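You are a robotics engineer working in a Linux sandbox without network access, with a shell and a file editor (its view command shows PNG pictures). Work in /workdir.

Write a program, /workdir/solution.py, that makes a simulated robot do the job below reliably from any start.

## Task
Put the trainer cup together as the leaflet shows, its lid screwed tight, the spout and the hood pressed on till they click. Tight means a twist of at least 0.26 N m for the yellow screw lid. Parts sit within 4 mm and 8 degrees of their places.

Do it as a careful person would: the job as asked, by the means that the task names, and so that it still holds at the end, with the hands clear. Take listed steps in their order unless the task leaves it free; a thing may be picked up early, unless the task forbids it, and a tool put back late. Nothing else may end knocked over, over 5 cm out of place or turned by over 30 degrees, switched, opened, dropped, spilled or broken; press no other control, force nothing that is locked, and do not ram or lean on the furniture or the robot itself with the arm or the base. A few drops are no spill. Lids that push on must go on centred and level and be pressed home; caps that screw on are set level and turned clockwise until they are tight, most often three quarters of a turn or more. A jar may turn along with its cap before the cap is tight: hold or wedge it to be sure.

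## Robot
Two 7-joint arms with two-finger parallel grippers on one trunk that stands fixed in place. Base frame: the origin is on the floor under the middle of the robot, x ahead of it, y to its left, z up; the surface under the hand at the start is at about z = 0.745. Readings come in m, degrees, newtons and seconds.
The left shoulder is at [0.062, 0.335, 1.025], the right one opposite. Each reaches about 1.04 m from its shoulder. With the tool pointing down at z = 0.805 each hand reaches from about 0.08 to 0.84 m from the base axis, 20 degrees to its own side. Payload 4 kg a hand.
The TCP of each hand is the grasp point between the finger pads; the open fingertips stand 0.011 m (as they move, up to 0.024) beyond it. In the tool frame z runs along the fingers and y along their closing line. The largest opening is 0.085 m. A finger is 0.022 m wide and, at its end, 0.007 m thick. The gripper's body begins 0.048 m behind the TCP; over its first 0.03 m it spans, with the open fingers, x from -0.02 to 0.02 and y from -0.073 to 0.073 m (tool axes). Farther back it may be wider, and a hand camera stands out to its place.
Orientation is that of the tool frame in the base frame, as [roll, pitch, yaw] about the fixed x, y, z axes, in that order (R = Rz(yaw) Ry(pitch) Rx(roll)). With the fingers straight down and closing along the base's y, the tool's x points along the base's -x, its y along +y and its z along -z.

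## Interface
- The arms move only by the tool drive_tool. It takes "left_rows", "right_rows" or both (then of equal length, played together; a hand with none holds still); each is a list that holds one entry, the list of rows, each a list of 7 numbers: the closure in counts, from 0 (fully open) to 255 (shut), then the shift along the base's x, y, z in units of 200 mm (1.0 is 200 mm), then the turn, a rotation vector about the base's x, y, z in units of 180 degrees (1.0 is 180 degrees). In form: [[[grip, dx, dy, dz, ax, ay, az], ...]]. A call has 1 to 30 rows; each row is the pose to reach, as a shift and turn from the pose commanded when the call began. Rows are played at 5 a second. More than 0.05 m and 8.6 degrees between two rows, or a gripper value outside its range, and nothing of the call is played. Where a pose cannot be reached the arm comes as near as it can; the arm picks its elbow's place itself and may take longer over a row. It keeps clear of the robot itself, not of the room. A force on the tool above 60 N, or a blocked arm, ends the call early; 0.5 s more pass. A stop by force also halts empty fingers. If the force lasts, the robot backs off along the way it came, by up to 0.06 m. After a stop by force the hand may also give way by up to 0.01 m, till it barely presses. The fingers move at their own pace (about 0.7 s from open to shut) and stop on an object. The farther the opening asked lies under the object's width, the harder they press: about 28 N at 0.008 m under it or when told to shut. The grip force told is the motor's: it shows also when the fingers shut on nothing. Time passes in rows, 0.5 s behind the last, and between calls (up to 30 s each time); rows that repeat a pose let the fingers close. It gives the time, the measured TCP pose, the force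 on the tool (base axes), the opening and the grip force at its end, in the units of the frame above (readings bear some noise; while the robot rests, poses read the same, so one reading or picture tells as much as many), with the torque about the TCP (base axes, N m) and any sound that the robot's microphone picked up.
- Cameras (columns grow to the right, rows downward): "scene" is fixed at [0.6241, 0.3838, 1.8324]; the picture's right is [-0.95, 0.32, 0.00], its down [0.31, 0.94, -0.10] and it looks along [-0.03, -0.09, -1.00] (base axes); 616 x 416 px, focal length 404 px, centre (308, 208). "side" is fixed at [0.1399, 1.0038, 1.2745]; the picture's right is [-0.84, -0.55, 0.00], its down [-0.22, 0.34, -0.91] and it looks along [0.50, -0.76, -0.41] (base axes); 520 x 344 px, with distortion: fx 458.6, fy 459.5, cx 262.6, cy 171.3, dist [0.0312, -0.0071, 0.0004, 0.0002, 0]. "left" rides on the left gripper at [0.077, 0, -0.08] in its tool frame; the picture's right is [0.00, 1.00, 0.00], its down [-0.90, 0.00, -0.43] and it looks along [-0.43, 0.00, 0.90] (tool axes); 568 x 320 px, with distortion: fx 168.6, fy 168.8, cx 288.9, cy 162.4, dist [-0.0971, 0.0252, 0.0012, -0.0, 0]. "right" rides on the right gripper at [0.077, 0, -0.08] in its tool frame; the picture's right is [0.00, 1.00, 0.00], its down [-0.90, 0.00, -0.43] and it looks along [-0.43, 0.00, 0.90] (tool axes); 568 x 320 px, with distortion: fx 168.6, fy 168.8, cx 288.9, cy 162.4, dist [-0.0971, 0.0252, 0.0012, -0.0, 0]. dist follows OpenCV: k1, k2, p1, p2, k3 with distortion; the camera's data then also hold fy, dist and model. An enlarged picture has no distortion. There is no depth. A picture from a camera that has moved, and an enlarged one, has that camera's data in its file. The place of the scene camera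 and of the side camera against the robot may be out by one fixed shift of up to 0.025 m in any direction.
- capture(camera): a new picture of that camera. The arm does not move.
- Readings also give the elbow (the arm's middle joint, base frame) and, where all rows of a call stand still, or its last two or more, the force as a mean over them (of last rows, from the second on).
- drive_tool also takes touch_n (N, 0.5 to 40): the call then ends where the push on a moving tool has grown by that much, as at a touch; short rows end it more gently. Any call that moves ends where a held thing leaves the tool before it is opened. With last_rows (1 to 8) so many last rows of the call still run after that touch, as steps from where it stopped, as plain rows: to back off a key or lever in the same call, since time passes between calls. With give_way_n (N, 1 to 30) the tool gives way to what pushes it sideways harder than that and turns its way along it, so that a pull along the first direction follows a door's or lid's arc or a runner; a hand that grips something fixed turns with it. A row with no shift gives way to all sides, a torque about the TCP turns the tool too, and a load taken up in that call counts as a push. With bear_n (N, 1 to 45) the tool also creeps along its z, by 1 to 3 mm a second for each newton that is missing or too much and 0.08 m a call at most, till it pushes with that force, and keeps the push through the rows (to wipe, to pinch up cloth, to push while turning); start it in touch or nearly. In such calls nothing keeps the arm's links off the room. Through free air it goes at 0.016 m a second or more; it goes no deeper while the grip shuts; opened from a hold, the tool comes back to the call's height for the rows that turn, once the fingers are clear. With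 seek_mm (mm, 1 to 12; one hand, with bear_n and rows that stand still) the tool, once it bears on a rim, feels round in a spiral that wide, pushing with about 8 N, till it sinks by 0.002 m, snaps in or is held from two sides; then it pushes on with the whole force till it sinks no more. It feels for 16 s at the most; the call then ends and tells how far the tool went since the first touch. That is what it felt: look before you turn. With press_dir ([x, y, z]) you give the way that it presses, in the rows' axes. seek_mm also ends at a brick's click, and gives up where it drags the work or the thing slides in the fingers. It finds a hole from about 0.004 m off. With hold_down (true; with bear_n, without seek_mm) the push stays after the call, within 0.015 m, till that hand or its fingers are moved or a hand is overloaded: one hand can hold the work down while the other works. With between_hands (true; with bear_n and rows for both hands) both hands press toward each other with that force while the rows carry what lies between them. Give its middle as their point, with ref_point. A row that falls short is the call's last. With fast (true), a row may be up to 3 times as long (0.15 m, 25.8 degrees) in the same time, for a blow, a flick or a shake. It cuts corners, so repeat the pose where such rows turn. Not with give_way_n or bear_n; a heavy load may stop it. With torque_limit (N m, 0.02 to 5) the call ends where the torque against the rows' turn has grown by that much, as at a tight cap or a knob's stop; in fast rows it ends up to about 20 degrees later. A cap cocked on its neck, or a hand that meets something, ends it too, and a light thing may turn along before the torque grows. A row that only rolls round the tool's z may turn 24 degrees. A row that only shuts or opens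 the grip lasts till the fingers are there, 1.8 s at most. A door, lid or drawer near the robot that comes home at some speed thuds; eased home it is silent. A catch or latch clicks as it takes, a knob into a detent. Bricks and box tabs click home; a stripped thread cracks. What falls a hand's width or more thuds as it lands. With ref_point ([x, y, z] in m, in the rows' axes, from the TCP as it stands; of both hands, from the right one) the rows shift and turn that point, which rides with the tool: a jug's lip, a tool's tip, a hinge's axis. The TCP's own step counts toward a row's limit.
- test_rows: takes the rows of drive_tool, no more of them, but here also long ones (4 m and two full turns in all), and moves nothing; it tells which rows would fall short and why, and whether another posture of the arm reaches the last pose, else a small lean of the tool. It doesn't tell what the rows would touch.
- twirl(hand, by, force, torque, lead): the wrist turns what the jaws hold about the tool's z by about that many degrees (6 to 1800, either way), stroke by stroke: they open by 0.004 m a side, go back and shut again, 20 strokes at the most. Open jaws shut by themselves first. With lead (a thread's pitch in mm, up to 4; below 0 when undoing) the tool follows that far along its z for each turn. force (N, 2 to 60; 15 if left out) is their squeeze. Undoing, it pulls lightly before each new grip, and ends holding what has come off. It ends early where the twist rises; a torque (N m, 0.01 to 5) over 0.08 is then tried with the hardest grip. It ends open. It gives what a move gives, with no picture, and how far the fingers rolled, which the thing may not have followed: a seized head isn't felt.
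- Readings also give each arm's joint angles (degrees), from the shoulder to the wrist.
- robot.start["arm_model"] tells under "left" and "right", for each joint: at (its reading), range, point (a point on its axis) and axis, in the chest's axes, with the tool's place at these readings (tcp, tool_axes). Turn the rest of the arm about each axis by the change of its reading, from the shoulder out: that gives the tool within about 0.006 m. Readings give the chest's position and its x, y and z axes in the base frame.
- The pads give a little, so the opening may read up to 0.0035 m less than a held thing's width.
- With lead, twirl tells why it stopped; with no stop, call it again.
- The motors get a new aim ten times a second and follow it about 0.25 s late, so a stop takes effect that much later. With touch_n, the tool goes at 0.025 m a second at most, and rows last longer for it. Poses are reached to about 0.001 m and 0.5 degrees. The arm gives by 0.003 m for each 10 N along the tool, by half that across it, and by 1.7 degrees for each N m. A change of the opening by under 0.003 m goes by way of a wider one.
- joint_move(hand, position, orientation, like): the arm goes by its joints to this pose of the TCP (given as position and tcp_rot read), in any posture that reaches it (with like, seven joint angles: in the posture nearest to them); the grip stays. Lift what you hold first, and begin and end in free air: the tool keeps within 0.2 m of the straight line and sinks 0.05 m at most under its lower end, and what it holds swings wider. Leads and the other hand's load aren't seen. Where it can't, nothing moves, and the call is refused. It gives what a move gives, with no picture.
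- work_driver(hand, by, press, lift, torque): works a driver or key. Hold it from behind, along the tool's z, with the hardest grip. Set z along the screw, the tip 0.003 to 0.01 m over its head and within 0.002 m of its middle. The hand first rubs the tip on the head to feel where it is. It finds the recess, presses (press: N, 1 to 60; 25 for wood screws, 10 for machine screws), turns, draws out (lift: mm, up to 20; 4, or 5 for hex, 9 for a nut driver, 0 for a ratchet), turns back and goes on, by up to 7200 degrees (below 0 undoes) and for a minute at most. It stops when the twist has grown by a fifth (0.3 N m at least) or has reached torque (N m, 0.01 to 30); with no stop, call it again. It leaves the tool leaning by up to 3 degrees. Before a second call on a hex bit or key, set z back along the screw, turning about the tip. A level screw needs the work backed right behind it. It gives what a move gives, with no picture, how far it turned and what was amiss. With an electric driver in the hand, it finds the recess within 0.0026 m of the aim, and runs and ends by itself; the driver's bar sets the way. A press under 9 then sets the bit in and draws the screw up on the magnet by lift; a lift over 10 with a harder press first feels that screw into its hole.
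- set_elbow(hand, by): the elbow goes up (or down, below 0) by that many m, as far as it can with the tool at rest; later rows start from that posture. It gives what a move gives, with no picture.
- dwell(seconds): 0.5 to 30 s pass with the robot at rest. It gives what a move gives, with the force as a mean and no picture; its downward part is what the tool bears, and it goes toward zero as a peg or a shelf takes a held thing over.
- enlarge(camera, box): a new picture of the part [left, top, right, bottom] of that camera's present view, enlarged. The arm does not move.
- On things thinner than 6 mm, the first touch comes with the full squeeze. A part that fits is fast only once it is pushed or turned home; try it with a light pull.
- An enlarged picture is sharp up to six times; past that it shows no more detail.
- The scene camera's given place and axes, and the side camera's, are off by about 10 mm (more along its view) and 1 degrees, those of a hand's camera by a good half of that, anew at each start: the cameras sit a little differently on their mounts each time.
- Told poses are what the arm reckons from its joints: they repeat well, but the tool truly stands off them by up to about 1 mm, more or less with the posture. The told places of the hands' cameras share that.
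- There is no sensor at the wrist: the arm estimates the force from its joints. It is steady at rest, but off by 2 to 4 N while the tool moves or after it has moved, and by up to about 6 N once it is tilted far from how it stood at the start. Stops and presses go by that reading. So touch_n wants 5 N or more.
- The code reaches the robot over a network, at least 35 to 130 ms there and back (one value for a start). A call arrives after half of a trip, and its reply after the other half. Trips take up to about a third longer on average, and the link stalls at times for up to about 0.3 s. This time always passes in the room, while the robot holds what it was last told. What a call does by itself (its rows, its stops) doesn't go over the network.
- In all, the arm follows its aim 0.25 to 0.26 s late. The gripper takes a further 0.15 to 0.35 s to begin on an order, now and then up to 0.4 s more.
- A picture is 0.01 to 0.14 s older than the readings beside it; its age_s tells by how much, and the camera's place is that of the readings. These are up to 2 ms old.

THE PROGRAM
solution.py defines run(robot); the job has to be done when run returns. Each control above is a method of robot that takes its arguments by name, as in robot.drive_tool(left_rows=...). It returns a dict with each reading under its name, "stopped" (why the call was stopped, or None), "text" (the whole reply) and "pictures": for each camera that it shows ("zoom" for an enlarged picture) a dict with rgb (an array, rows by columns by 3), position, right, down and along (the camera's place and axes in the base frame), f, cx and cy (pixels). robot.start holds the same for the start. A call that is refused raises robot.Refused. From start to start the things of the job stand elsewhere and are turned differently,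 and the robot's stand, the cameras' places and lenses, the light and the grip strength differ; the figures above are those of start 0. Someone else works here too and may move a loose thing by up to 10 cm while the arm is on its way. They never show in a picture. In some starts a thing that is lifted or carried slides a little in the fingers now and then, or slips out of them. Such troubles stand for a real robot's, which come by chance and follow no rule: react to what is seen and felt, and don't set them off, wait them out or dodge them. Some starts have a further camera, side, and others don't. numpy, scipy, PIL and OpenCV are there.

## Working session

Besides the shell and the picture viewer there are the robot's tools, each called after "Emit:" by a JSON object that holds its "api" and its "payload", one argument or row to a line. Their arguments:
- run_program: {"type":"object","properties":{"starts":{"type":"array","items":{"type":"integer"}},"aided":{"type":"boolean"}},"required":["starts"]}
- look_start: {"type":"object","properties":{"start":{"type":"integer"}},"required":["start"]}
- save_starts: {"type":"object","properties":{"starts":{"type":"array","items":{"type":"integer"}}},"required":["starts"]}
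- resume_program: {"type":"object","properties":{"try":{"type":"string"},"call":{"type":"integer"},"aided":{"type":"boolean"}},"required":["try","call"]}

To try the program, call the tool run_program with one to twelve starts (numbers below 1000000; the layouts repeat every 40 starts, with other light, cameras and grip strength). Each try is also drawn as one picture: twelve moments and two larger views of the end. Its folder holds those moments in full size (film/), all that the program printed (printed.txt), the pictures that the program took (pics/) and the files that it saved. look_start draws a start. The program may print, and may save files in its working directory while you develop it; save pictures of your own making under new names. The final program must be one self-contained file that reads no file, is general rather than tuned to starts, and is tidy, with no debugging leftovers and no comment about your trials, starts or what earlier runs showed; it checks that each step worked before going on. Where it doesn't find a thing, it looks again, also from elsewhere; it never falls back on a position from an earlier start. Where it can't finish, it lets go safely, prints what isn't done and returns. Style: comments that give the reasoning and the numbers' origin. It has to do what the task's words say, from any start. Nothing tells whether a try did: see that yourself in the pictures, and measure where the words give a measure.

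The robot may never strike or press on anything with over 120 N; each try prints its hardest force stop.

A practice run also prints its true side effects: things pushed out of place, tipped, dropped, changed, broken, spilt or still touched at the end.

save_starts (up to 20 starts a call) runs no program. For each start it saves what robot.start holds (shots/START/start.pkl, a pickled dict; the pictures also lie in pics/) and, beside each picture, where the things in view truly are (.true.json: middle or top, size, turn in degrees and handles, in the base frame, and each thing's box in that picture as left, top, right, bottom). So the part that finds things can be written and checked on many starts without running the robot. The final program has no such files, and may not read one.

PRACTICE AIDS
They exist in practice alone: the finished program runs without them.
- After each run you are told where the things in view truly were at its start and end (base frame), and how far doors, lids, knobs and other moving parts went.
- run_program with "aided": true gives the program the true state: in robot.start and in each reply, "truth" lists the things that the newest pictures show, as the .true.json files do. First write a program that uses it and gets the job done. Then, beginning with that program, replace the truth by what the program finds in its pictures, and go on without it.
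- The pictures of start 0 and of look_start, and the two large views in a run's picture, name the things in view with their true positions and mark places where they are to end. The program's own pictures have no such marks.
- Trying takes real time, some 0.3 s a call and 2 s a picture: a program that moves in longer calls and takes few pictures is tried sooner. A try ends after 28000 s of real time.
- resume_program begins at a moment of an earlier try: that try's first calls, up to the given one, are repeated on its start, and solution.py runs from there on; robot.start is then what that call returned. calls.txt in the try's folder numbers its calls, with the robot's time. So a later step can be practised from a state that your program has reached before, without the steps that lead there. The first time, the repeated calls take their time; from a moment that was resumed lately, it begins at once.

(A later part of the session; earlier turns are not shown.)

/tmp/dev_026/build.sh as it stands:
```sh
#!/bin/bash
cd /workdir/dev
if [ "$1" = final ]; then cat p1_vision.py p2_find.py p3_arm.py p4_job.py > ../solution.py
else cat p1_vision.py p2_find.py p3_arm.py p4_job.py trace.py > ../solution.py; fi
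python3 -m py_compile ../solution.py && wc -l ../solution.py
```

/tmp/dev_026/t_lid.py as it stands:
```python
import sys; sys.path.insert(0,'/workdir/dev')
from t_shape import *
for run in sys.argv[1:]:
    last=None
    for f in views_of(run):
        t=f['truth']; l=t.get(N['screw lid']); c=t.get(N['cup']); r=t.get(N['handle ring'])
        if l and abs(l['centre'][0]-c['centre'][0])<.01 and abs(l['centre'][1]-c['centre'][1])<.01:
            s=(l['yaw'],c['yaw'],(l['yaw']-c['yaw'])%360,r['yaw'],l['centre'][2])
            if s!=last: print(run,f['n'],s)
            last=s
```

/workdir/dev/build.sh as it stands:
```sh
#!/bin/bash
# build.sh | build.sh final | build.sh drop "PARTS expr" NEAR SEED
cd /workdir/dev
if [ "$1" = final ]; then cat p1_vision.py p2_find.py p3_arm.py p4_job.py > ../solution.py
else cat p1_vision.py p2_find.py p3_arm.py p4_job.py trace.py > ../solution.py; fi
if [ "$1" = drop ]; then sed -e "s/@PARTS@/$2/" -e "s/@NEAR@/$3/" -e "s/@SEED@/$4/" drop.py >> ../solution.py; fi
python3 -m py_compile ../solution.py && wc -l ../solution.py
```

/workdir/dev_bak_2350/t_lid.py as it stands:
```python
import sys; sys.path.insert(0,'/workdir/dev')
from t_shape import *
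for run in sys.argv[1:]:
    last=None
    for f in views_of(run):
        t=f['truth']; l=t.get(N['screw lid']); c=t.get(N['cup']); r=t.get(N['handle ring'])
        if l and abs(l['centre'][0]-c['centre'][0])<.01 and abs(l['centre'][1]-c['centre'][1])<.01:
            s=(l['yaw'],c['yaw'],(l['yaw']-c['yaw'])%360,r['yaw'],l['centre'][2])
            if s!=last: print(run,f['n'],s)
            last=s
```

View /workdir/runs/048_start176/film.png

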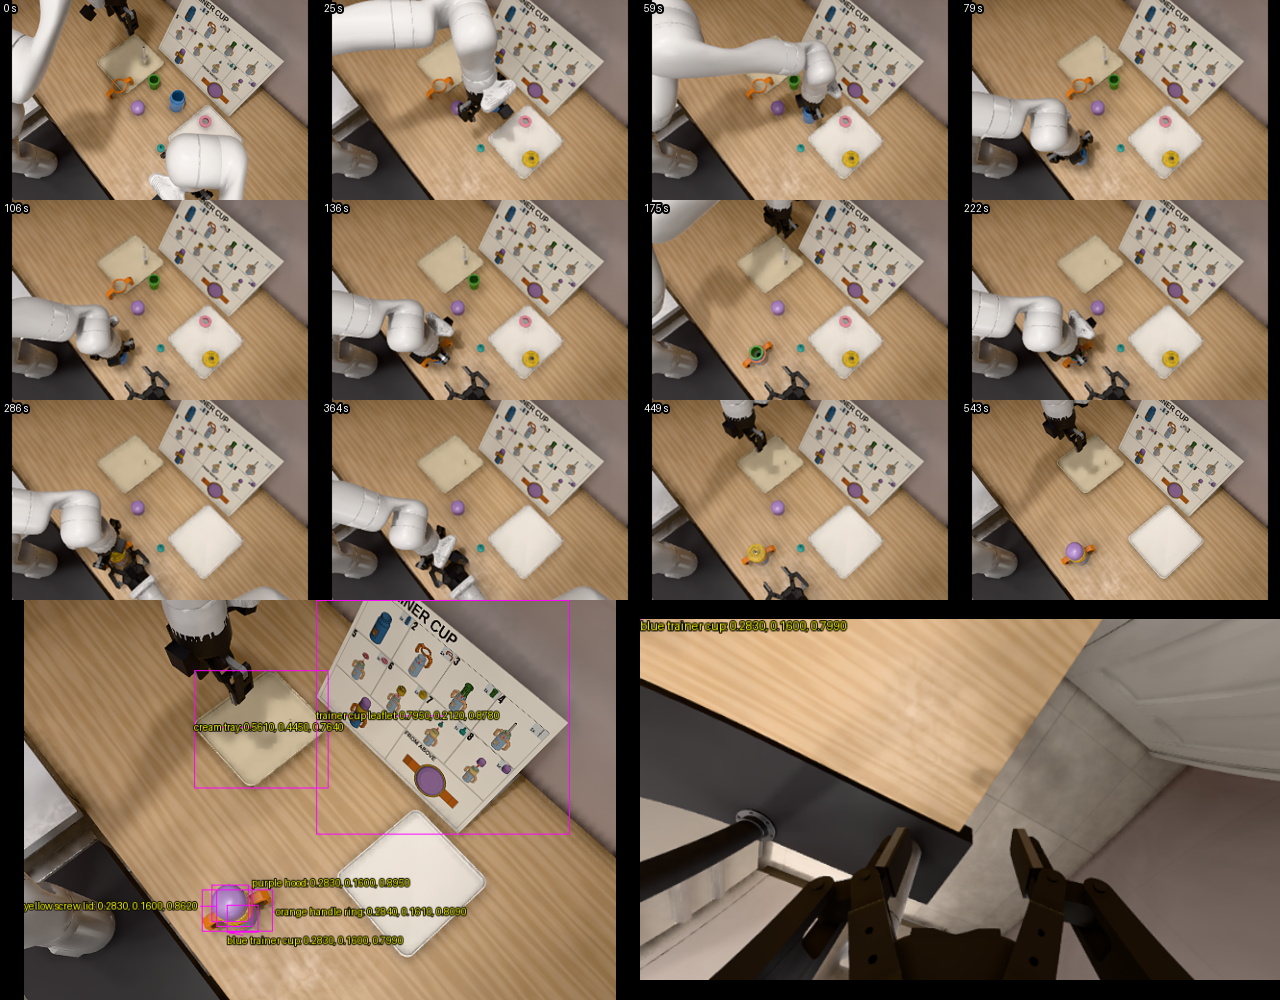

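```bash
cd /workdir; cat dev/trace.py; cat dev/t_lid.py; dev/build.sh
```

```text
# ================================================================ DEV TRACE (not in the final file)
import pickle as _pk, time as _tm, traceback as _tb, os as _os
_N={'cup':'blue trainer cup','handle ring':'orange handle ring','fruit basket':'green fruit basket','straw':'white inner straw','seal ring':'pink seal ring','screw lid':'yellow screw lid','spout':'teal spout','hood':'purple hood'}
_T={}; _S={'clock':0,'n':0,'depth':0,'fits':0}; _LOG=open('trace.txt','w'); _FITS=[]
np.set_printoptions(precision=1,suppress=True,linewidth=220)
def _log(*a): print('%6.1f #%-3d'%(_S['clock'],_S['n']),' '*_S['depth'],*a,file=_LOG,flush=True)
def _nm(x):
    if isinstance(x,Part): return x.name
    if isinstance(x,np.ndarray): return str((x[:3,3]*1000).round())+' b%.0f'%bearing_of(x)+' t%.0f'%(180-lean(x)) if x.shape==(4,4) else str(x*1000)
    return repr(x)[:40]
class _Robot:
    def __init__(s,r): s._r=r; s.start=r.start; s.Refused=r.Refused
    def __getattr__(s,k):
        def f(**kw):
            try: r=getattr(s._r,k)(**kw)
            except s._r.Refused as e: _log('REFUSED',k,e); raise
            _S['n']+=1; _S['clock']=r.get('clock',_S['clock'])
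            for t in r.get('truth') or []: _T[t['name']]=dict(t,n=_S['n'])
            notes=[l[:150] for l in r['text'].split('\n') if not l.startswith(('clock','left_','right_','chest','left joints allow','right joints allow','taken','stopped'))]
            if k=='dwell': _S.setdefault('tq',[]).append((r['left_torque'][2],r['right_torque'][2]))
            if k=='dwell' and len(_S['tq'])==5: _log('tq',(np.mean(_S['tq'],0)*100).round(),(np.std(_S['tq'],0)*100).round()); _S['tq']=[]
            if k!='enlarge' and k!='dwell':
                h='left' if 'left_rows' in kw or kw.get('hand')=='left' else 'right'
                _log('.',k[:5],h[0],len(kw.get(h+'_rows',[[]])[0]),{a:b for a,b in kw.items() if a in('touch_n','bear_n','torque_limit')} or '',np.array(r[h+'_position'])*1000,'o%.1f g%.0f'%(r[h+'_opening']*1000,r[h+'_gripper_force']),'F',np.array(r[h+'_ft_force']),'q',np.array(r[h+'_joint angles']).round().astype(int),('el %s'%(np.array(r['right_elbow'])*100).round() if h=='right' else ''),(r['stopped'] or '')[:90],notes or '')
            return r
        return f
def _err(p):
    t=_T.get(_N[p.name])
    if t is None or t['n']<_S['n']-5: return ''
    return 'err%s tilt %.1f/%s'%((p.middle()-t['centre'])*1000,lean(p.place()),t['tilt'])+(' yaw %.1f/%s'%(heading(p.place()[:3,0]),t['yaw']) if p in (RING,CUP) else '')
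def _overlay(view,parts):
    im=np.clip(view.rgb,0,255).astype('u1').copy()
    for part in parts:
        p,uv,n=view.outline(part); o,seen=view.edges(part,uv,n,4)
        for q,a,s in zip(uv,o,seen):
            cv2.circle(im,tuple(map(int,q*8)),8,(0,255,0) if s and abs(a)<1.2 else (255,255,0) if s and abs(a)<2.5 else (255,0,0),-1,cv2.LINE_AA,3)
    return im
_fit=fit
def fit(sightings,unknown,reaches=(8,4,2,1)):
    if _S.get('quiet'): return _fit(sightings,unknown,reaches)
    return _report(sightings,unknown,_fit(sightings,unknown,reaches))
def _report(sightings,unknown,shares,note=''):
    _S['fits']+=1
    views=list(dict.fromkeys(v for v,_ in sightings))
    _log('FIT',_S['fits'],' '.join('%s%.2f'%(p.name.split()[-1][:2],s) for (v,p),s in zip(sightings,shares))+note)
    for b in unknown:
        if isinstance(b,Camera): _log('     cam',b.pose[:3,3]*1000,turn_vector(b.pose[:3,:3])*10)
        else: _log('     ',b.name,b.position()*1000,'lean %.1f'%lean(b.place()),_err(b),('held %s %s'%(carry(b.pose,b.pivot)*1000,np.degrees(b.pose[:2,2])) if isinstance(b.carrier,Arm) else ''))
    _os.makedirs('fits',exist_ok=True)
    cv2.imwrite('fits/%03d.jpg'%_S['fits'],np.hstack([cv2.copyMakeBorder(i,0,330-i.shape[0],0,0,0) for i in [_overlay(v,[p for w,p in sightings if w is v]) for v in views]])[...,::-1])
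    return shares
_refit=refit
def refit(sightings,unknown,part):
    _S['quiet']=True; t0=_tm.time()
    try: r=_refit(sightings,unknown,part)
    finally: _S['quiet']=False
    _report(sightings,unknown,r,' %.1fs'%(_tm.time()-t0)); return r
_locate=locate
def locate(part,views,*a,**k):
    _S['quiet']=True
    try: r=_locate(part,views,*a,**k)
    finally: _S['quiet']=False
    _log('locate',part.name,'%.2f'%r,part.position()*1000,'lean %.0f'%lean(part.place()),_err(part),(_T.get(_N[part.name]) or {}).get('centre') if k.get('any_way') else ''); return r
_View=View.__init__
def _vi(s,picture,camera,fingers):
    _View(s,picture,camera,fingers)
    _FITS.append(dict(n=_S['n'],zoom=picture,mount=camera.pose,cast=camera.cast,fingers=fingers,truth=dict(_T),parts={p.name:p.place() for p in PARTS}))
View.__init__=_vi
def _wrap(name):
    f=getattr(Job,name)
    def g(s,*a,**k):
        _log('>',name,*[_nm(x) for x in a if not isinstance(x,(list,View))]); _S['depth']+=1
        try:
            r=f(s,*a,**k)
        except Exception as e:
            _S['depth']-=1; _log('! ',name,repr(e)[:200]); raise
        _S['depth']-=1
        if r is not None and not isinstance(r,(list,View)): _log('<',name,_nm(r))
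        return r
    setattr(Job,name,g)
for _k in ('explore','search','pick','plan_grip','close_on','stand_up','swoop','choose_site','bear_angle','offer','press','sits','join','screw','twist','park_right','recover','tighten','place_cup','face_bear','withdraw','find_cup','examine','turn_over','set_down','plan_side_grip','choose_spot','adjust'):
    if hasattr(Job,_k): _wrap(_k)
_run=run
def run(robot):
    t0=_tm.time()
    try: _run(_Robot(robot))
    except Exception: _log(_tb.format_exc()); print(_tb.format_exc()[-160:])
    _pk.dump(_FITS,open('views.pkl','wb')); print('real %.0f cpu %.0f'%(_tm.time()-t0,_tm.process_time()))
"""how far the lid was turned against the cup (aided dev runs); 546 is the asked twist"""
import sys; sys.path.insert(0,'/workdir/dev')
from t_shape import *
import re
for run in sys.argv[1:]:
    first=last=None
    for f in views_of(run):
        t=f['truth']; l=t.get(N['screw lid']); c=t.get(N['cup'])
        if l and c and abs(l['centre'][0]-c['centre'][0])<.01 and abs(l['centre'][1]-c['centre'][1])<.01:
            if .866<l['centre'][2]<.87: first=l['yaw']-c['yaw']
            last=l['yaw']-c['yaw']
    tr=open('/workdir/runs/%s/trace.txt'%run).read()
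    tw=[float(x) for x in re.findall(r'< twist (?:np.float64\()?(-?[\d.]+)',tr)]; g=re.findall(r'drive r \d+ .* g(\d\d)',tr)
    print(run,None if first is None else 360+(first-last)%360,'grip',g[:1],'twists',np.round(tw,2).tolist())
1879 ../solution.py
```

Emit:
{"api": "run_program", "payload": {
  "starts": [176],
  "aided": true
}}

```text
start 176: the program ran to its end; ended at 527 s after 337 calls; force stops 0; side effects: none; picture: runs/049_start176/film.png
truly, at the start (base frame, m): blue trainer cup middle [0.576, 0.175, 0.799], turned -141.0 degrees; orange handle ring middle [0.451, 0.371, 0.775], turned 176.0 degrees; green fruit basket middle [0.568, 0.299, 0.777], turned -101.0 degrees; white inner straw middle [0.606, 0.4, 0.813], turned 90.0 degrees; pink seal ring middle [0.614, 0.05, 0.755], turned -29.0 degrees; yellow screw lid middle [0.523, -0.064, 0.771], turned 32.0 degrees; teal spout middle [0.416, 0.088, 0.763], turned -114.0 degrees; purple hood middle [0.452, 0.264, 0.768], turned -53.0 degrees; white tray middle [0.564, -0.002, 0.751], turned -91.0 degrees; cream tray middle [0.561, 0.445, 0.764], turned -90.0 degrees; trainer cup leaflet middle [0.795, 0.212, 0.878], turned -90.0 degrees
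truly, at the end (base frame, m): blue trainer cup middle [0.283, 0.162, 0.799], turned -9.0 degrees; orange handle ring middle [0.283, 0.163, 0.809], turned 171.0 degrees; green fruit basket middle [0.283, 0.161, 0.83], turned -112.0 degrees; white inner straw middle [0.284, 0.162, 0.817], turned 70.0 degrees; pink seal ring middle [0.284, 0.161, 0.862], turned 22.0 degrees; yellow screw lid middle [0.283, 0.162, 0.862], turned -132.0 degrees; teal spout middle [0.283, 0.162, 0.89], turned -78.0 degrees; purple hood middle [0.283, 0.162, 0.895], turned -42.0 degrees; cream tray middle [0.561, 0.445, 0.764], turned -90.0 degrees; trainer cup leaflet middle [0.795, 0.212, 0.878], turned -90.0 degrees
The trainer cup is together.
real 1224 cpu 39
```

```bash
cd /workdir; python3 dev/t_lid.py 049_start176; awk '/> screw/{p=1} p{print} /> join spout/{exit}' runs/049_start176/trace.txt | grep -v "> twist\|< twist" | cut -c1-200; sed -n '160,182p' runs/049_start176/calls.txt
```

```text
049_start176 553.0 grip ['32'] twists [-0.01, -0.03, -0.04, 0.12, 0.14, 0.19, 0.07, -0.29, -0.11, 0.23, 0.02, 0.46, 0.41, 0.45, 0.39, 0.12, 0.55]
 268.6 #164  > screw
 273.4 #165   . drive l 18  [283.8 162.8 935.5] o72.8 g0 F [ 0.8 -1.5  0.1] q [  41    5    5  124    0   51 -158]   
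 273.4 #165   > bear_angle
 273.4 #166    FIT 39 cu0.89
 273.4 #166          cup [283.8 162.6 745. ] lean 0.0 err[-0.2  0.6  0. ] tilt 0.0/0 yaw 2.2/3.0 
 273.4 #166   < bear_angle np.float64(2.0553822152886116)
 273.4 #168   FIT 40 li0.94 li0.97 cu0.82 0.4s
 273.4 #168         screw lid [283.3 162.7 846.1] lean 0.6 err[-0.6  0.9  0.1] tilt 0.6/0 
 273.4 #168         cup [283.6 163.  745. ] lean 0.0 err[-0.4  1.   0. ] tilt 0.0/0 yaw 3.3/3.0 
 273.4 #168        cam [  2.6   8.2 -14.3] [ 0.3 -1.1  2.2]
 273.4 #168        cam [ 1.1  1.1 -7.4] [-2.9 -0.1 -1.6]
 275.4 #169   . drive r 4  [284.8 117.7 816. ] o68.3 g0 F [ 2.1  3.3 -1.8] q [ 11  76 -24 130  61 -68  33] el [ 46. -26. 113.]  
 278.0 #170   . drive r 10 {'touch_n': 8} [283.2 157.6 808.6] o67.9 g0 F [ 1.4  3.5 -0.8] q [ 16  77 -26 126  56 -67  32] el [ 45. -22. 112.]  
 280.1 #171   . drive r 2  [283.2 157.4 808.7] o57.7 g32 F [ 1.5  3.2 -0.9] q [ 16  77 -26 126  56 -67  32] el [ 46. -22. 112.]  
 283.0 #172   . drive l 12 {'touch_n': 6} [282.9 163.3 881. ] o72.8 g0 F [ 0.6 -0.4 -0.3] q [  40   11    5  130   -2   38 -156]   
 319.6 #173   . twirl l 0  [283.4 161.8 875.2] o72.8 g0 F [-1.8  0.1  1. ] q [ 16  14 -23 130   8  37  -2]   ['fingers rolled: 525.0', 'strokes: 4']
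 319.6 #173   > tighten
 321.6 #174    . drive l 2  [283.4 161.8 875.4] o58.8 g33 F [-1.4  0.4  0.8] q [ 16  14 -23 130   8  37  -2]   
 326.8 #179     tq [-1. 57.] [3. 8.]
 327.6 #180    . drive l 1 {'bear_n': 3.5} [283.3 161.8 875.3] o58.8 g32 F [ 1.8 -1.9  2.5] q [ 16  14 -24 130   9  37   2]   
 332.7 #185     tq [-3. 60.] [5. 8.]
 333.5 #186    . drive l 1 {'bear_n': 3.5} [283.2 161.7 875.2] o58.8 g33 F [ 1.7 -0.9  3.4] q [ 15  14 -25 130   9  37   6]   
 338.7 #191     tq [-4. 52.] [4. 6.]
 339.4 #192    . drive l 1 {'bear_n': 3.5} [283.4 161.7 875.1] o58.8 g32 F [ 2.2 -1.5  1.9] q [ 14  14 -26 130  10  38  10]   
 344.6 #197     tq [12. 41.] [14. 19.]
 345.5 #198    . drive l 1 {'bear_n': 3.5} [283.1 162.1 875. ] o58.8 g32 F [ 0.2 -2.1  0.4] q [ 13  15 -28 130  10  38  14]   
 350.7 #203     tq [14. 13.] [18. 19.]
 351.4 #204    . drive l 1 {'bear_n': 3.5} [283.5 162.1 875. ] o58.8 g33 F [ 1.9 -1.8  3.5] q [ 12  15 -28 130  11  37  18]   
 356.6 #209     tq [19. -2.] [18. 21.]
 357.4 #210    . drive l 1 {'bear_n': 3.5} [283.4 162.9 874.7] o58.8 g33 F [1.3 1.1 3.7] q [ 11  15 -30 130  12  38  22]   
 362.6 #215     tq [ 7. -4.] [27. 34.]
 363.3 #216    . drive l 1 {'bear_n': 3.5} [283.3 162.  874.4] o58.8 g32 F [1.5 0.8 5.1] q [ 11  16 -31 130  12  38  26]   
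 368.5 #221     tq [-29.  33.] [20. 24.]
 369.2 #222    . drive l 1 {'bear_n': 3.5} [283.1 162.  874.2] o58.1 g30 F [2.7 0.5 4.6] q [ 10  16 -32 130  13  38  31]   
 374.4 #227     tq [-11.  37.] [8. 9.]
 375.3 #228    . drive l 1 {'bear_n': 3.5} [283.2 161.5 874.2] o58.1 g30 F [ 0.8 -2.7  2.1] q [  8  16 -33 130  14  38  35]   
 380.5 #233     tq [23. -6.] [19. 24.]
 381.2 #234    . drive l 1 {'bear_n': 3.5} [283.3 162.  874.3] o58.1 g30 F [ 1.1 -2.2  2.6] q [  7  16 -35 130  14  38  40]   
 386.4 #239     tq [ 2. 26.] [5. 5.]
 387.2 #240    . drive l 1 {'bear_n': 3.5} [283.8 162.3 874.3] o58.1 g30 F [ 2.7 -2.3  0.3] q [  6  16 -36 130  14  38  44]   
 392.4 #245     tq [ 46. -19.] [22. 23.]
 393.1 #246    . drive l 1 {'bear_n': 3.5} [283.8 162.6 874. ] o58.4 g31 F [ 3.2 -0.9  0.9] q [  6  16 -37 130  16  38  47]   
 398.3 #251     tq [ 41. -28.] [ 3. 12.]
 399.0 #252    . drive l 1 {'bear_n': 3.5} [284.1 162.6 873.8] o58.8 g33 F [ 1.7 -1.5  1.7] q [  5  17 -38 130  16  38  52]   
 404.2 #257     tq [ 45. -17.] [4. 5.]
 405.0 #258    . drive l 1 {'bear_n': 3.5} [283.7 162.  873.6] o58.8 g33 F [ 2.7 -1.4  1. ] q [  4  17 -39 130  17  38  56]   
 410.2 #263     tq [ 39. -13.] [ 5. 10.]
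 410.9 #264    . drive l 1 {'bear_n': 3.5} [283.4 161.9 873.4] o58.4 g32 F [ 3.6 -0.7  2.3] q [  3  18 -41 129  18  39  60]   
 416.1 #269     tq [12. 11.] [10.  9.]
 416.9 #270    . drive l 1 {'bear_n': 3.5} [284.2 162.3 873.4] o58.1 g30 F [ 4.4 -1.5  1.6] q [  2  18 -42 129  19  39  64]   
 422.1 #275     tq [55.  2.] [13. 21.]
 422.1 #275   < tighten True
 423.4 #276   . drive l 2  [282.7 162.1 872.1] o72.1 g0 F [-0.7 -0.5  1.3] q [  2  18 -42 130  19  39  65]   
 424.6 #277   . drive r 2  [283.6 157.3 808.8] o67.9 g0 F [ 3.3  3.7 -1.1] q [ 16  77 -26 126  56 -67  32] el [ 46. -22. 112.]  
 426.7 #278   . drive r 8  [288.3  59.  825.9] o67.9 g0 F [ 1.3  4.3 -1.3] q [  3  74 -19 135  71 -68  32] el [ 46. -31. 114.]  
 426.7 #278   > withdraw
 427.9 #279    . drive l 3  [282.8 161.9 892.7] o72.4 g0 F [ 1.3 -0.9 -0.3] q [ -1  15 -45 128  16  43  69]   
 429.2 #280    . drive l 4  [ 281.9  162.  1040.2] o72.1 g0 F [-1.2 -1.9 -0.6] q [-12  -2 -46 109  -2  73  89]   
 434.5 #281    . joint l 0  [ 479.5  400.1 1039.5] o72.4 g0 F [-1.  -1.  -0.5] q [-11  17  -1  88   0  76   0]   
 434.5 #281   > sits screw lid
 438.0 #282    . drive l 15  [284.2 162.9 929.4] o72.1 g0 F [ 1.  -0.8 -0.7] q [ 21   6 -17 125   2  49 -49]   
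 438.0 #282    > bear_angle
 438.0 #283     FIT 41 cu0.93
 438.0 #283           cup [282.8 161.2 745. ] lean 0.0 err[-0.2  1.2  0. ] tilt 0.0/0 yaw 3.3/-10.0 
 438.0 #283    < bear_angle np.float64(-9.853870458135862)
 438.0 #285    FIT 42 li0.92 li0.95 cu0.73 0.5s
 438.0 #285          screw lid [283.6 160.6 840.1] lean 0.6 err[0.6 0.8 0.1] tilt 0.6/0 
 438.0 #285          cup [283.7 160.8 745. ] lean 0.0 err[0.7 0.8 0. ] tilt 0.0/0 yaw -10.0/-10.0 
 438.0 #285         cam [  2.8   8.1 -14.4] [ 0.7 -1.3  1.2]
 438.0 #285         cam [ 1.5  1.1 -7.5] [-3.7  1.4 -0.5]
 438.0 #285   < sits True
 438.0 #285  > join spout
160 266.8 s drive_tool
161 268.6 s drive_tool
162 268.6 s enlarge
163 268.7 s enlarge
164 268.8 s enlarge
165 273.4 s drive_tool
166 273.4 s enlarge
167 273.6 s enlarge
168 273.6 s enlarge
169 275.4 s drive_tool
170 278.0 s drive_tool
171 280.1 s drive_tool
172 283.0 s drive_tool
173 319.6 s twirl
174 321.6 s drive_tool
175 322.7 s dwell
176 323.7 s dwell
177 324.7 s dwell
178 325.8 s dwell
179 326.8 s dwell
180 327.6 s drive_tool
181 328.6 s dwell
182 329.6 s dwell
```

```bash
cd /workdir && for r in runs/048_start*; do echo -n "$r dwell/5: "; echo $(( $(grep -c dwell $r/calls.txt) / 5 )); done; python3 dev/t_lid.py $(ls runs | grep -E "^04[4567]_") 2>&1 | cut -c1-200
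```

```text
runs/048_start175 dwell/5: 13
runs/048_start176 dwell/5: 18
runs/048_start177 dwell/5: 8
runs/048_start178 dwell/5: 12
runs/048_start179 dwell/5: 11
runs/048_start180 dwell/5: 8
runs/048_start181 dwell/5: 8
runs/048_start182 dwell/5: 8
runs/048_start183 dwell/5: 13
runs/048_start184 dwell/5: 13
runs/048_start185 dwell/5: 13
runs/048_start186 dwell/5: 9
044_start139 552.0 grip ['39'] twists [-0.14, -0.08, -0.13, -0.12, -0.09, 0.1, 0.44, 0.48]
044_start140 552.0 grip ['25'] twists [0.01, 0.01, 0.04, -0.03, 0.09, 0.43, 0.49, 0.36, 0.53, 0.36, 0.37, 0.27]
044_start141 555.0 grip ['38'] twists [0.07, -0.01, -0.03, 0.05, 0.23, 0.52, 0.31, 0.36, 0.55, 0.66]
044_start142 554.0 grip ['41'] twists [-0.1, -0.12, -0.1, -0.07, -0.2, 0.06, 0.23, 0.8]
044_start143 552.0 grip ['40'] twists [0.06, -0.0, 0.05, 0.07, 0.16, 0.25, 0.28, 0.45, 0.7]
044_start144 552.0 grip ['34'] twists [-0.12, -0.09, -0.03, 0.02, 0.07, 0.31, 0.47, 0.38, 0.48, 0.29]
044_start145 551.0 grip ['31'] twists [-0.14, -0.1, -0.18, 0.01, 0.13, 0.36, 0.4]
044_start146 554.0 grip ['40'] twists [0.06, 0.07, -0.03, 0.12, 0.35, 0.43, 0.57, 0.35, 0.74, 0.93]
044_start147 555.0 grip ['28'] twists [0.09, -0.01, 0.13, 0.09, 0.25, 0.43, 0.44, 0.55, 0.2, 0.29, 0.71, 0.66]
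044_start148 554.0 grip ['26'] twists [-0.0, -0.02, -0.04, -0.0, 0.04, 0.14, 0.08, 0.41, 0.47, 0.32, 0.38, 0.58]
044_start149 552.0 grip ['32'] twists [0.04, 0.05, 0.12, -0.11, 0.24, 0.32, 0.66, 0.7]
044_start150 550.0 grip ['28'] twists [0.06, -0.0, 0.06, 0.04, 0.13, 0.59, 0.53]
045_start151 550.0 grip ['23'] twists [0.07, 0.02, -0.05, 0.04, 0.21, 0.54, 0.55]
045_start152 552.0 grip ['33'] twists [0.01, -0.05, -0.09, 0.0, 0.1, 0.33, 0.5, 0.17, 0.69, 0.43]
045_start153 552.0 grip ['23'] twists [0.0, -0.0, -0.03, -0.06, 0.14, 0.23, 0.28, 0.5, 0.46, 0.48, 0.56]
045_start154 553.0 grip ['40'] twists [0.0, -0.03, 0.1, -0.06, 0.07, 0.31, 0.63, 0.76]
045_start155 553.0 grip ['42'] twists [-0.11, -0.04, -0.09, -0.21, 0.14, 0.39, 0.39, 0.31, 0.43, 0.68]
045_start156 552.0 grip ['37'] twists [-0.05, -0.07, -0.18, -0.01, 0.14, 0.14, 0.2, 0.11, 0.62, 0.47]
045_start157 554.0 grip ['42'] twists [-0.03, 0.07, 0.02, 0.06, 0.07, 0.16, 0.2, 0.58, 0.41, 0.56, 1.0]
045_start158 552.0 grip ['38'] twists [0.02, 0.01, 0.15, 0.09, 0.25, 0.37, 0.17, 0.56, 0.75]
045_start159 551.0 grip ['31'] twists [-0.26, -0.15, -0.23, -0.24, 0.13, 0.22, 0.7]
045_start160 554.0 grip ['38'] twists [0.21, 0.13, 0.05, 0.08, 0.31, 0.43, 0.72, 0.53, 0.49, 0.67, 1.01]
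045_start161 554.0 grip ['41'] twists [-0.08, -0.06, -0.06, -0.11, -0.03, 0.3, 0.24, 0.46, 0.42, 0.72]
045_start162 553.0 grip ['32'] twists [0.02, 0.1, 0.03, 0.1, 0.09, 0.34, 0.25, -0.07, 0.47, 0.41, 0.32, 0.57, 0.89]
046_start163 None grip ['44'] twists [0.13, 0.02, 0.12, 0.06, 0.21, 0.48, 0.55, 0.71]
046_start164 None grip ['40'] twists [0.06, 0.06, 0.13, 0.07, 0.31, 0.41, 0.63, 0.55, 0.36, 0.72, 0.73]
046_start165 None grip ['38'] twists [0.1, 0.13, 0.08, 0.13, 0.24, 0.67, 0.57, 0.32, 0.64, 0.48, 0.25, 0.58]
046_start166 None grip ['32'] twists [0.01, 0.0, 0.0, -0.03, 0.21, 0.46, 0.67]
046_start167 None grip ['27'] twists [-0.08, -0.09, -0.1, -0.06, 0.13, 0.2, 0.53, 0.32, 0.39, 0.55]
046_start168 None grip ['34'] twists [0.14, 0.08, -0.01, 0.08, 0.27, 0.26, 0.35, 0.31, 0.74, 0.84]
046_start169 None grip ['38'] twists [0.03, -0.01, 0.12, 0.09, 0.16, 0.55, 0.86]
046_start170 None grip ['24'] twists [-0.13, -0.23, -0.25, -0.24, -0.04, 0.01, 0.26, 0.28, 0.42]
046_start171 None grip ['24'] twists [-0.09, -0.06, -0.05, -0.12, 0.18, 0.3, 0.37, 0.11, 0.01, 0.52, 0.23, 0.49]
046_start172 None grip ['44'] twists [-0.07, -0.08, -0.09, -0.03, 0.0, 0.16, 0.33, 0.72]
046_start173 None grip [] twists []
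046_start174 None grip ['32'] twists [0.04, 0.04, -0.04, -0.01, 0.1, 0.12, 0.42, 0.66]
047_start124 552.0 grip ['29'] twists [0.09, 0.16, 0.07, 0.14, 0.28, 0.4, 0.3, 0.29, 0.74, 0.61]
047_start161 552.0 grip ['42'] twists [-0.05, -0.11, -0.09, -0.11, 0.06, 0.09, 0.15, 0.53, 0.35]
047_start173 551.0 grip ['22'] twists [-0.08, -0.18, -0.12, -0.12, 0.13, 0.18, 0.2, 0.06, 0.4, 0.23, 0.23, 0.48]
047_start83 552.0 grip ['34'] twists [-0.13, -0.09, -0.11, -0.1, 0.19, 0.3, 0.44, 0.42]
```

```bash
cd /workdir && ls runs | tr '\n' ' ' | cut -c1-1200; echo; for r in runs/01[0-3]_* runs/024_* runs/025_*; do echo $r $(ls $r/pics 2>/dev/null | grep -c png) $(ls $r | tr '\n' ' '); done; cat dev/t_shape.py | head -50
```

```text
002_start1 004_start1 005_start0 006_start0 007_start0 008_start41 008_start42 008_start43 008_start44 008_start45 008_start47 008_start48 008_start51 008_start53 008_start60 008_start61 008_start67 009_start1 010_start1 011_start1 012_start1 013_start1 014_start1 015_start0 015_start2 015_start3 015_start4 015_start5 015_start6 015_start7 015_start8 016_start1 017_start1 018_start1 019_start41 020_start41 020_start42 020_start43 020_start44 021_start41 021_start42 021_start43 021_start44 021_start45 021_start46 022_start43 023_start81 023_start82 023_start83 023_start84 023_start85 023_start86 024_start43 025_start84 026_start81 026_start82 026_start83 026_start85 026_start87 026_start88 026_start89 026_start90 027_start100 027_start101 027_start102 027_start91 027_start92 027_start93 027_start94 027_start95 027_start96 027_start97 027_start98 027_start99 028_start96 029_start96 030_start103 030_start104 030_start105 030_start106 030_start107 030_start108 030_start109 030_start110 030_start111 030_start112 030_start113 030_start93 031_start103 031_start104 031_start105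 031_start106 031_start107 031_start108 031_start109 031_start110 031_start111 031_start112 031_start113 031_start

runs/010_start1 11 calls.txt film film.png log.pkl pics printed.txt solution.py
runs/011_start1 10 calls.txt film film.png log.pkl pics printed.txt solution.py
runs/012_start1 2 calls.txt film film.png log.pkl pics printed.txt solution.py
runs/013_start1 2 calls.txt film film.png pics printed.txt solution.py
runs/024_start43 14 calls.txt film film.png pics printed.txt solution.py
runs/025_start84 11 calls.txt film film.png pics printed.txt solution.py
import sys; sys.path.insert(0,'/workdir/dev')
from t_find import *
import cv2
def views_of(run):
    return pickle.load(open('/workdir/runs/%s/views.pkl'%run,'rb'))
def mk(S,f,cams):
    z=f['zoom']; key='r' if z['position'][2]<.96 and z['along'][1]>.6 else 'l'
    if key not in cams: cams[key]=S.Camera()
    c=cams[key]; c.pose=f['mount']; c.cast=f['cast']
    return S.View(z,c,f['fingers'])
def rect(S,v,c,half,z0,z1,scale=6):
    """picture rectified to the plane y=c[1]"""
    x,z=np.meshgrid(np.arange(-half,half,1/scale)*1e-3,np.arange(z1,z0,-1/scale)*1e-3)
    P=np.dstack([x+c[0],np.full_like(x,c[1]),z+c[2]])
    im=np.clip(S.sample(v.rgb,v.project(P)),0,255).astype('u1')
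    for h in range(int(np.ceil(z0/2))*2,int(z1),2):
        r=int((z1-h)*scale); cv2.line(im,(0,r),(18 if h%10==0 else 8,r),(255,0,0),1)
        if h%10==0: cv2.putText(im,str(h),(20,r+4),0,.4,(255,0,0))
    return im
if __name__=='__main__':
    S=load('p1_vision.py','p2_find.py'); F=views_of('019_start41'); cams={}; ims=[]
    for f in F:
        if f['n'] in (100,103,108,111,127):
            v=mk(S,f,cams); t=f['truth']['white inner straw']; c=np.array(t['centre'])-(0,0,.0645)
            ims.append(rect(S,v,c,20,-20,70,7))
    cv2.imwrite('/tmp/a.png',np.hstack(ims)[...,::-1])
```

View /workdir/runs/049_start176/fits/042.jpg

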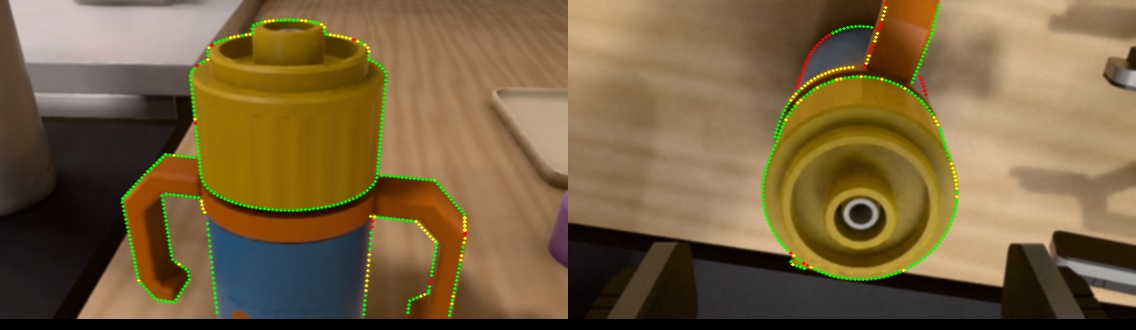

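```bash
cd /workdir && ls runs/024_start43/pics runs/025_start84/pics runs/010_start1/pics runs/011_start1/pics | tr '\n' ' '; python3 - <<'E'
import cv2,glob,numpy as np
fs=sorted(glob.glob('runs/024_start43/pics/*.png'))[-2:]+sorted(glob.glob('runs/025_start84/pics/*.png'))[-2:]+sorted(glob.glob('runs/011_start1/pics/*.png'))[-4:]
print(fs)
ims=[cv2.resize(cv2.imread(f),(568,320)) for f in fs]
cv2.imwrite('/tmp/a.png',np.vstack([np.hstack(ims[i:i+2]) for i in range(0,8,2)]))
E
```

```text
runs/010_start1/pics: 108_right.json 108_right.png 112_zoom.json 112_zoom.png 114_right.json 114_right.png 116_right.json 116_right.png 117_scene.json 117_scene.png 121_left.json 121_left.png 130_right.json 130_right.png 132_zoom.json 132_zoom.png 133_zoom.json 133_zoom.png 135_right.json 135_right.png 136_zoom.json 136_zoom.png  runs/011_start1/pics: 138_zoom.json 138_zoom.png 140_right.json 140_right.png 146_right.json 146_right.png 149_right.json 149_right.png 153_right.json 153_right.png 156_right.json 156_right.png 159_right.json 159_right.png 163_right.json 163_right.png 166_right.json 166_right.png 167_right.json 167_right.png  runs/024_start43/pics: 177_zoom.json 177_zoom.png 180_zoom.json 180_zoom.png 187_zoom.json 187_zoom.png 195_zoom.json 195_zoom.png 202_zoom.json 202_zoom.png 209_zoom.json 209_zoom.png 217_zoom.json 217_zoom.png 224_zoom.json 224_zoom.png 232_zoom.json 232_zoom.png 239_zoom.json 239_zoom.png 246_zoom.json 246_zoom.png 254_zoom.json 254_zoom.png 261_zoom.json 261_zoom.png 269_zoom.json 269_zoom.png  runs/025_start84/pics: 214_zoom.json 214_zoom.png 222_zoom.json 222_zoom.png 227_zoom.json 227_zoom.png 233_zoom.json 233_zoom.png 238_zoom.json 238_zoom.png 243_zoom.json 243_zoom.png 248_zoom.json 248_zoom.png 254_zoom.json 254_zoom.png 259_zoom.json 259_zoom.png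 264_zoom.json 264_zoom.png 273_zoom.json 273_zoom.png ['runs/024_start43/pics/261_zoom.png', 'runs/024_start43/pics/269_zoom.png', 'runs/025_start84/pics/264_zoom.png', 'runs/025_start84/pics/273_zoom.png', 'runs/011_start1/pics/159_right.png', 'runs/011_start1/pics/163_right.png', 'runs/011_start1/pics/166_right.png', 'runs/011_start1/pics/167_right.png']
```

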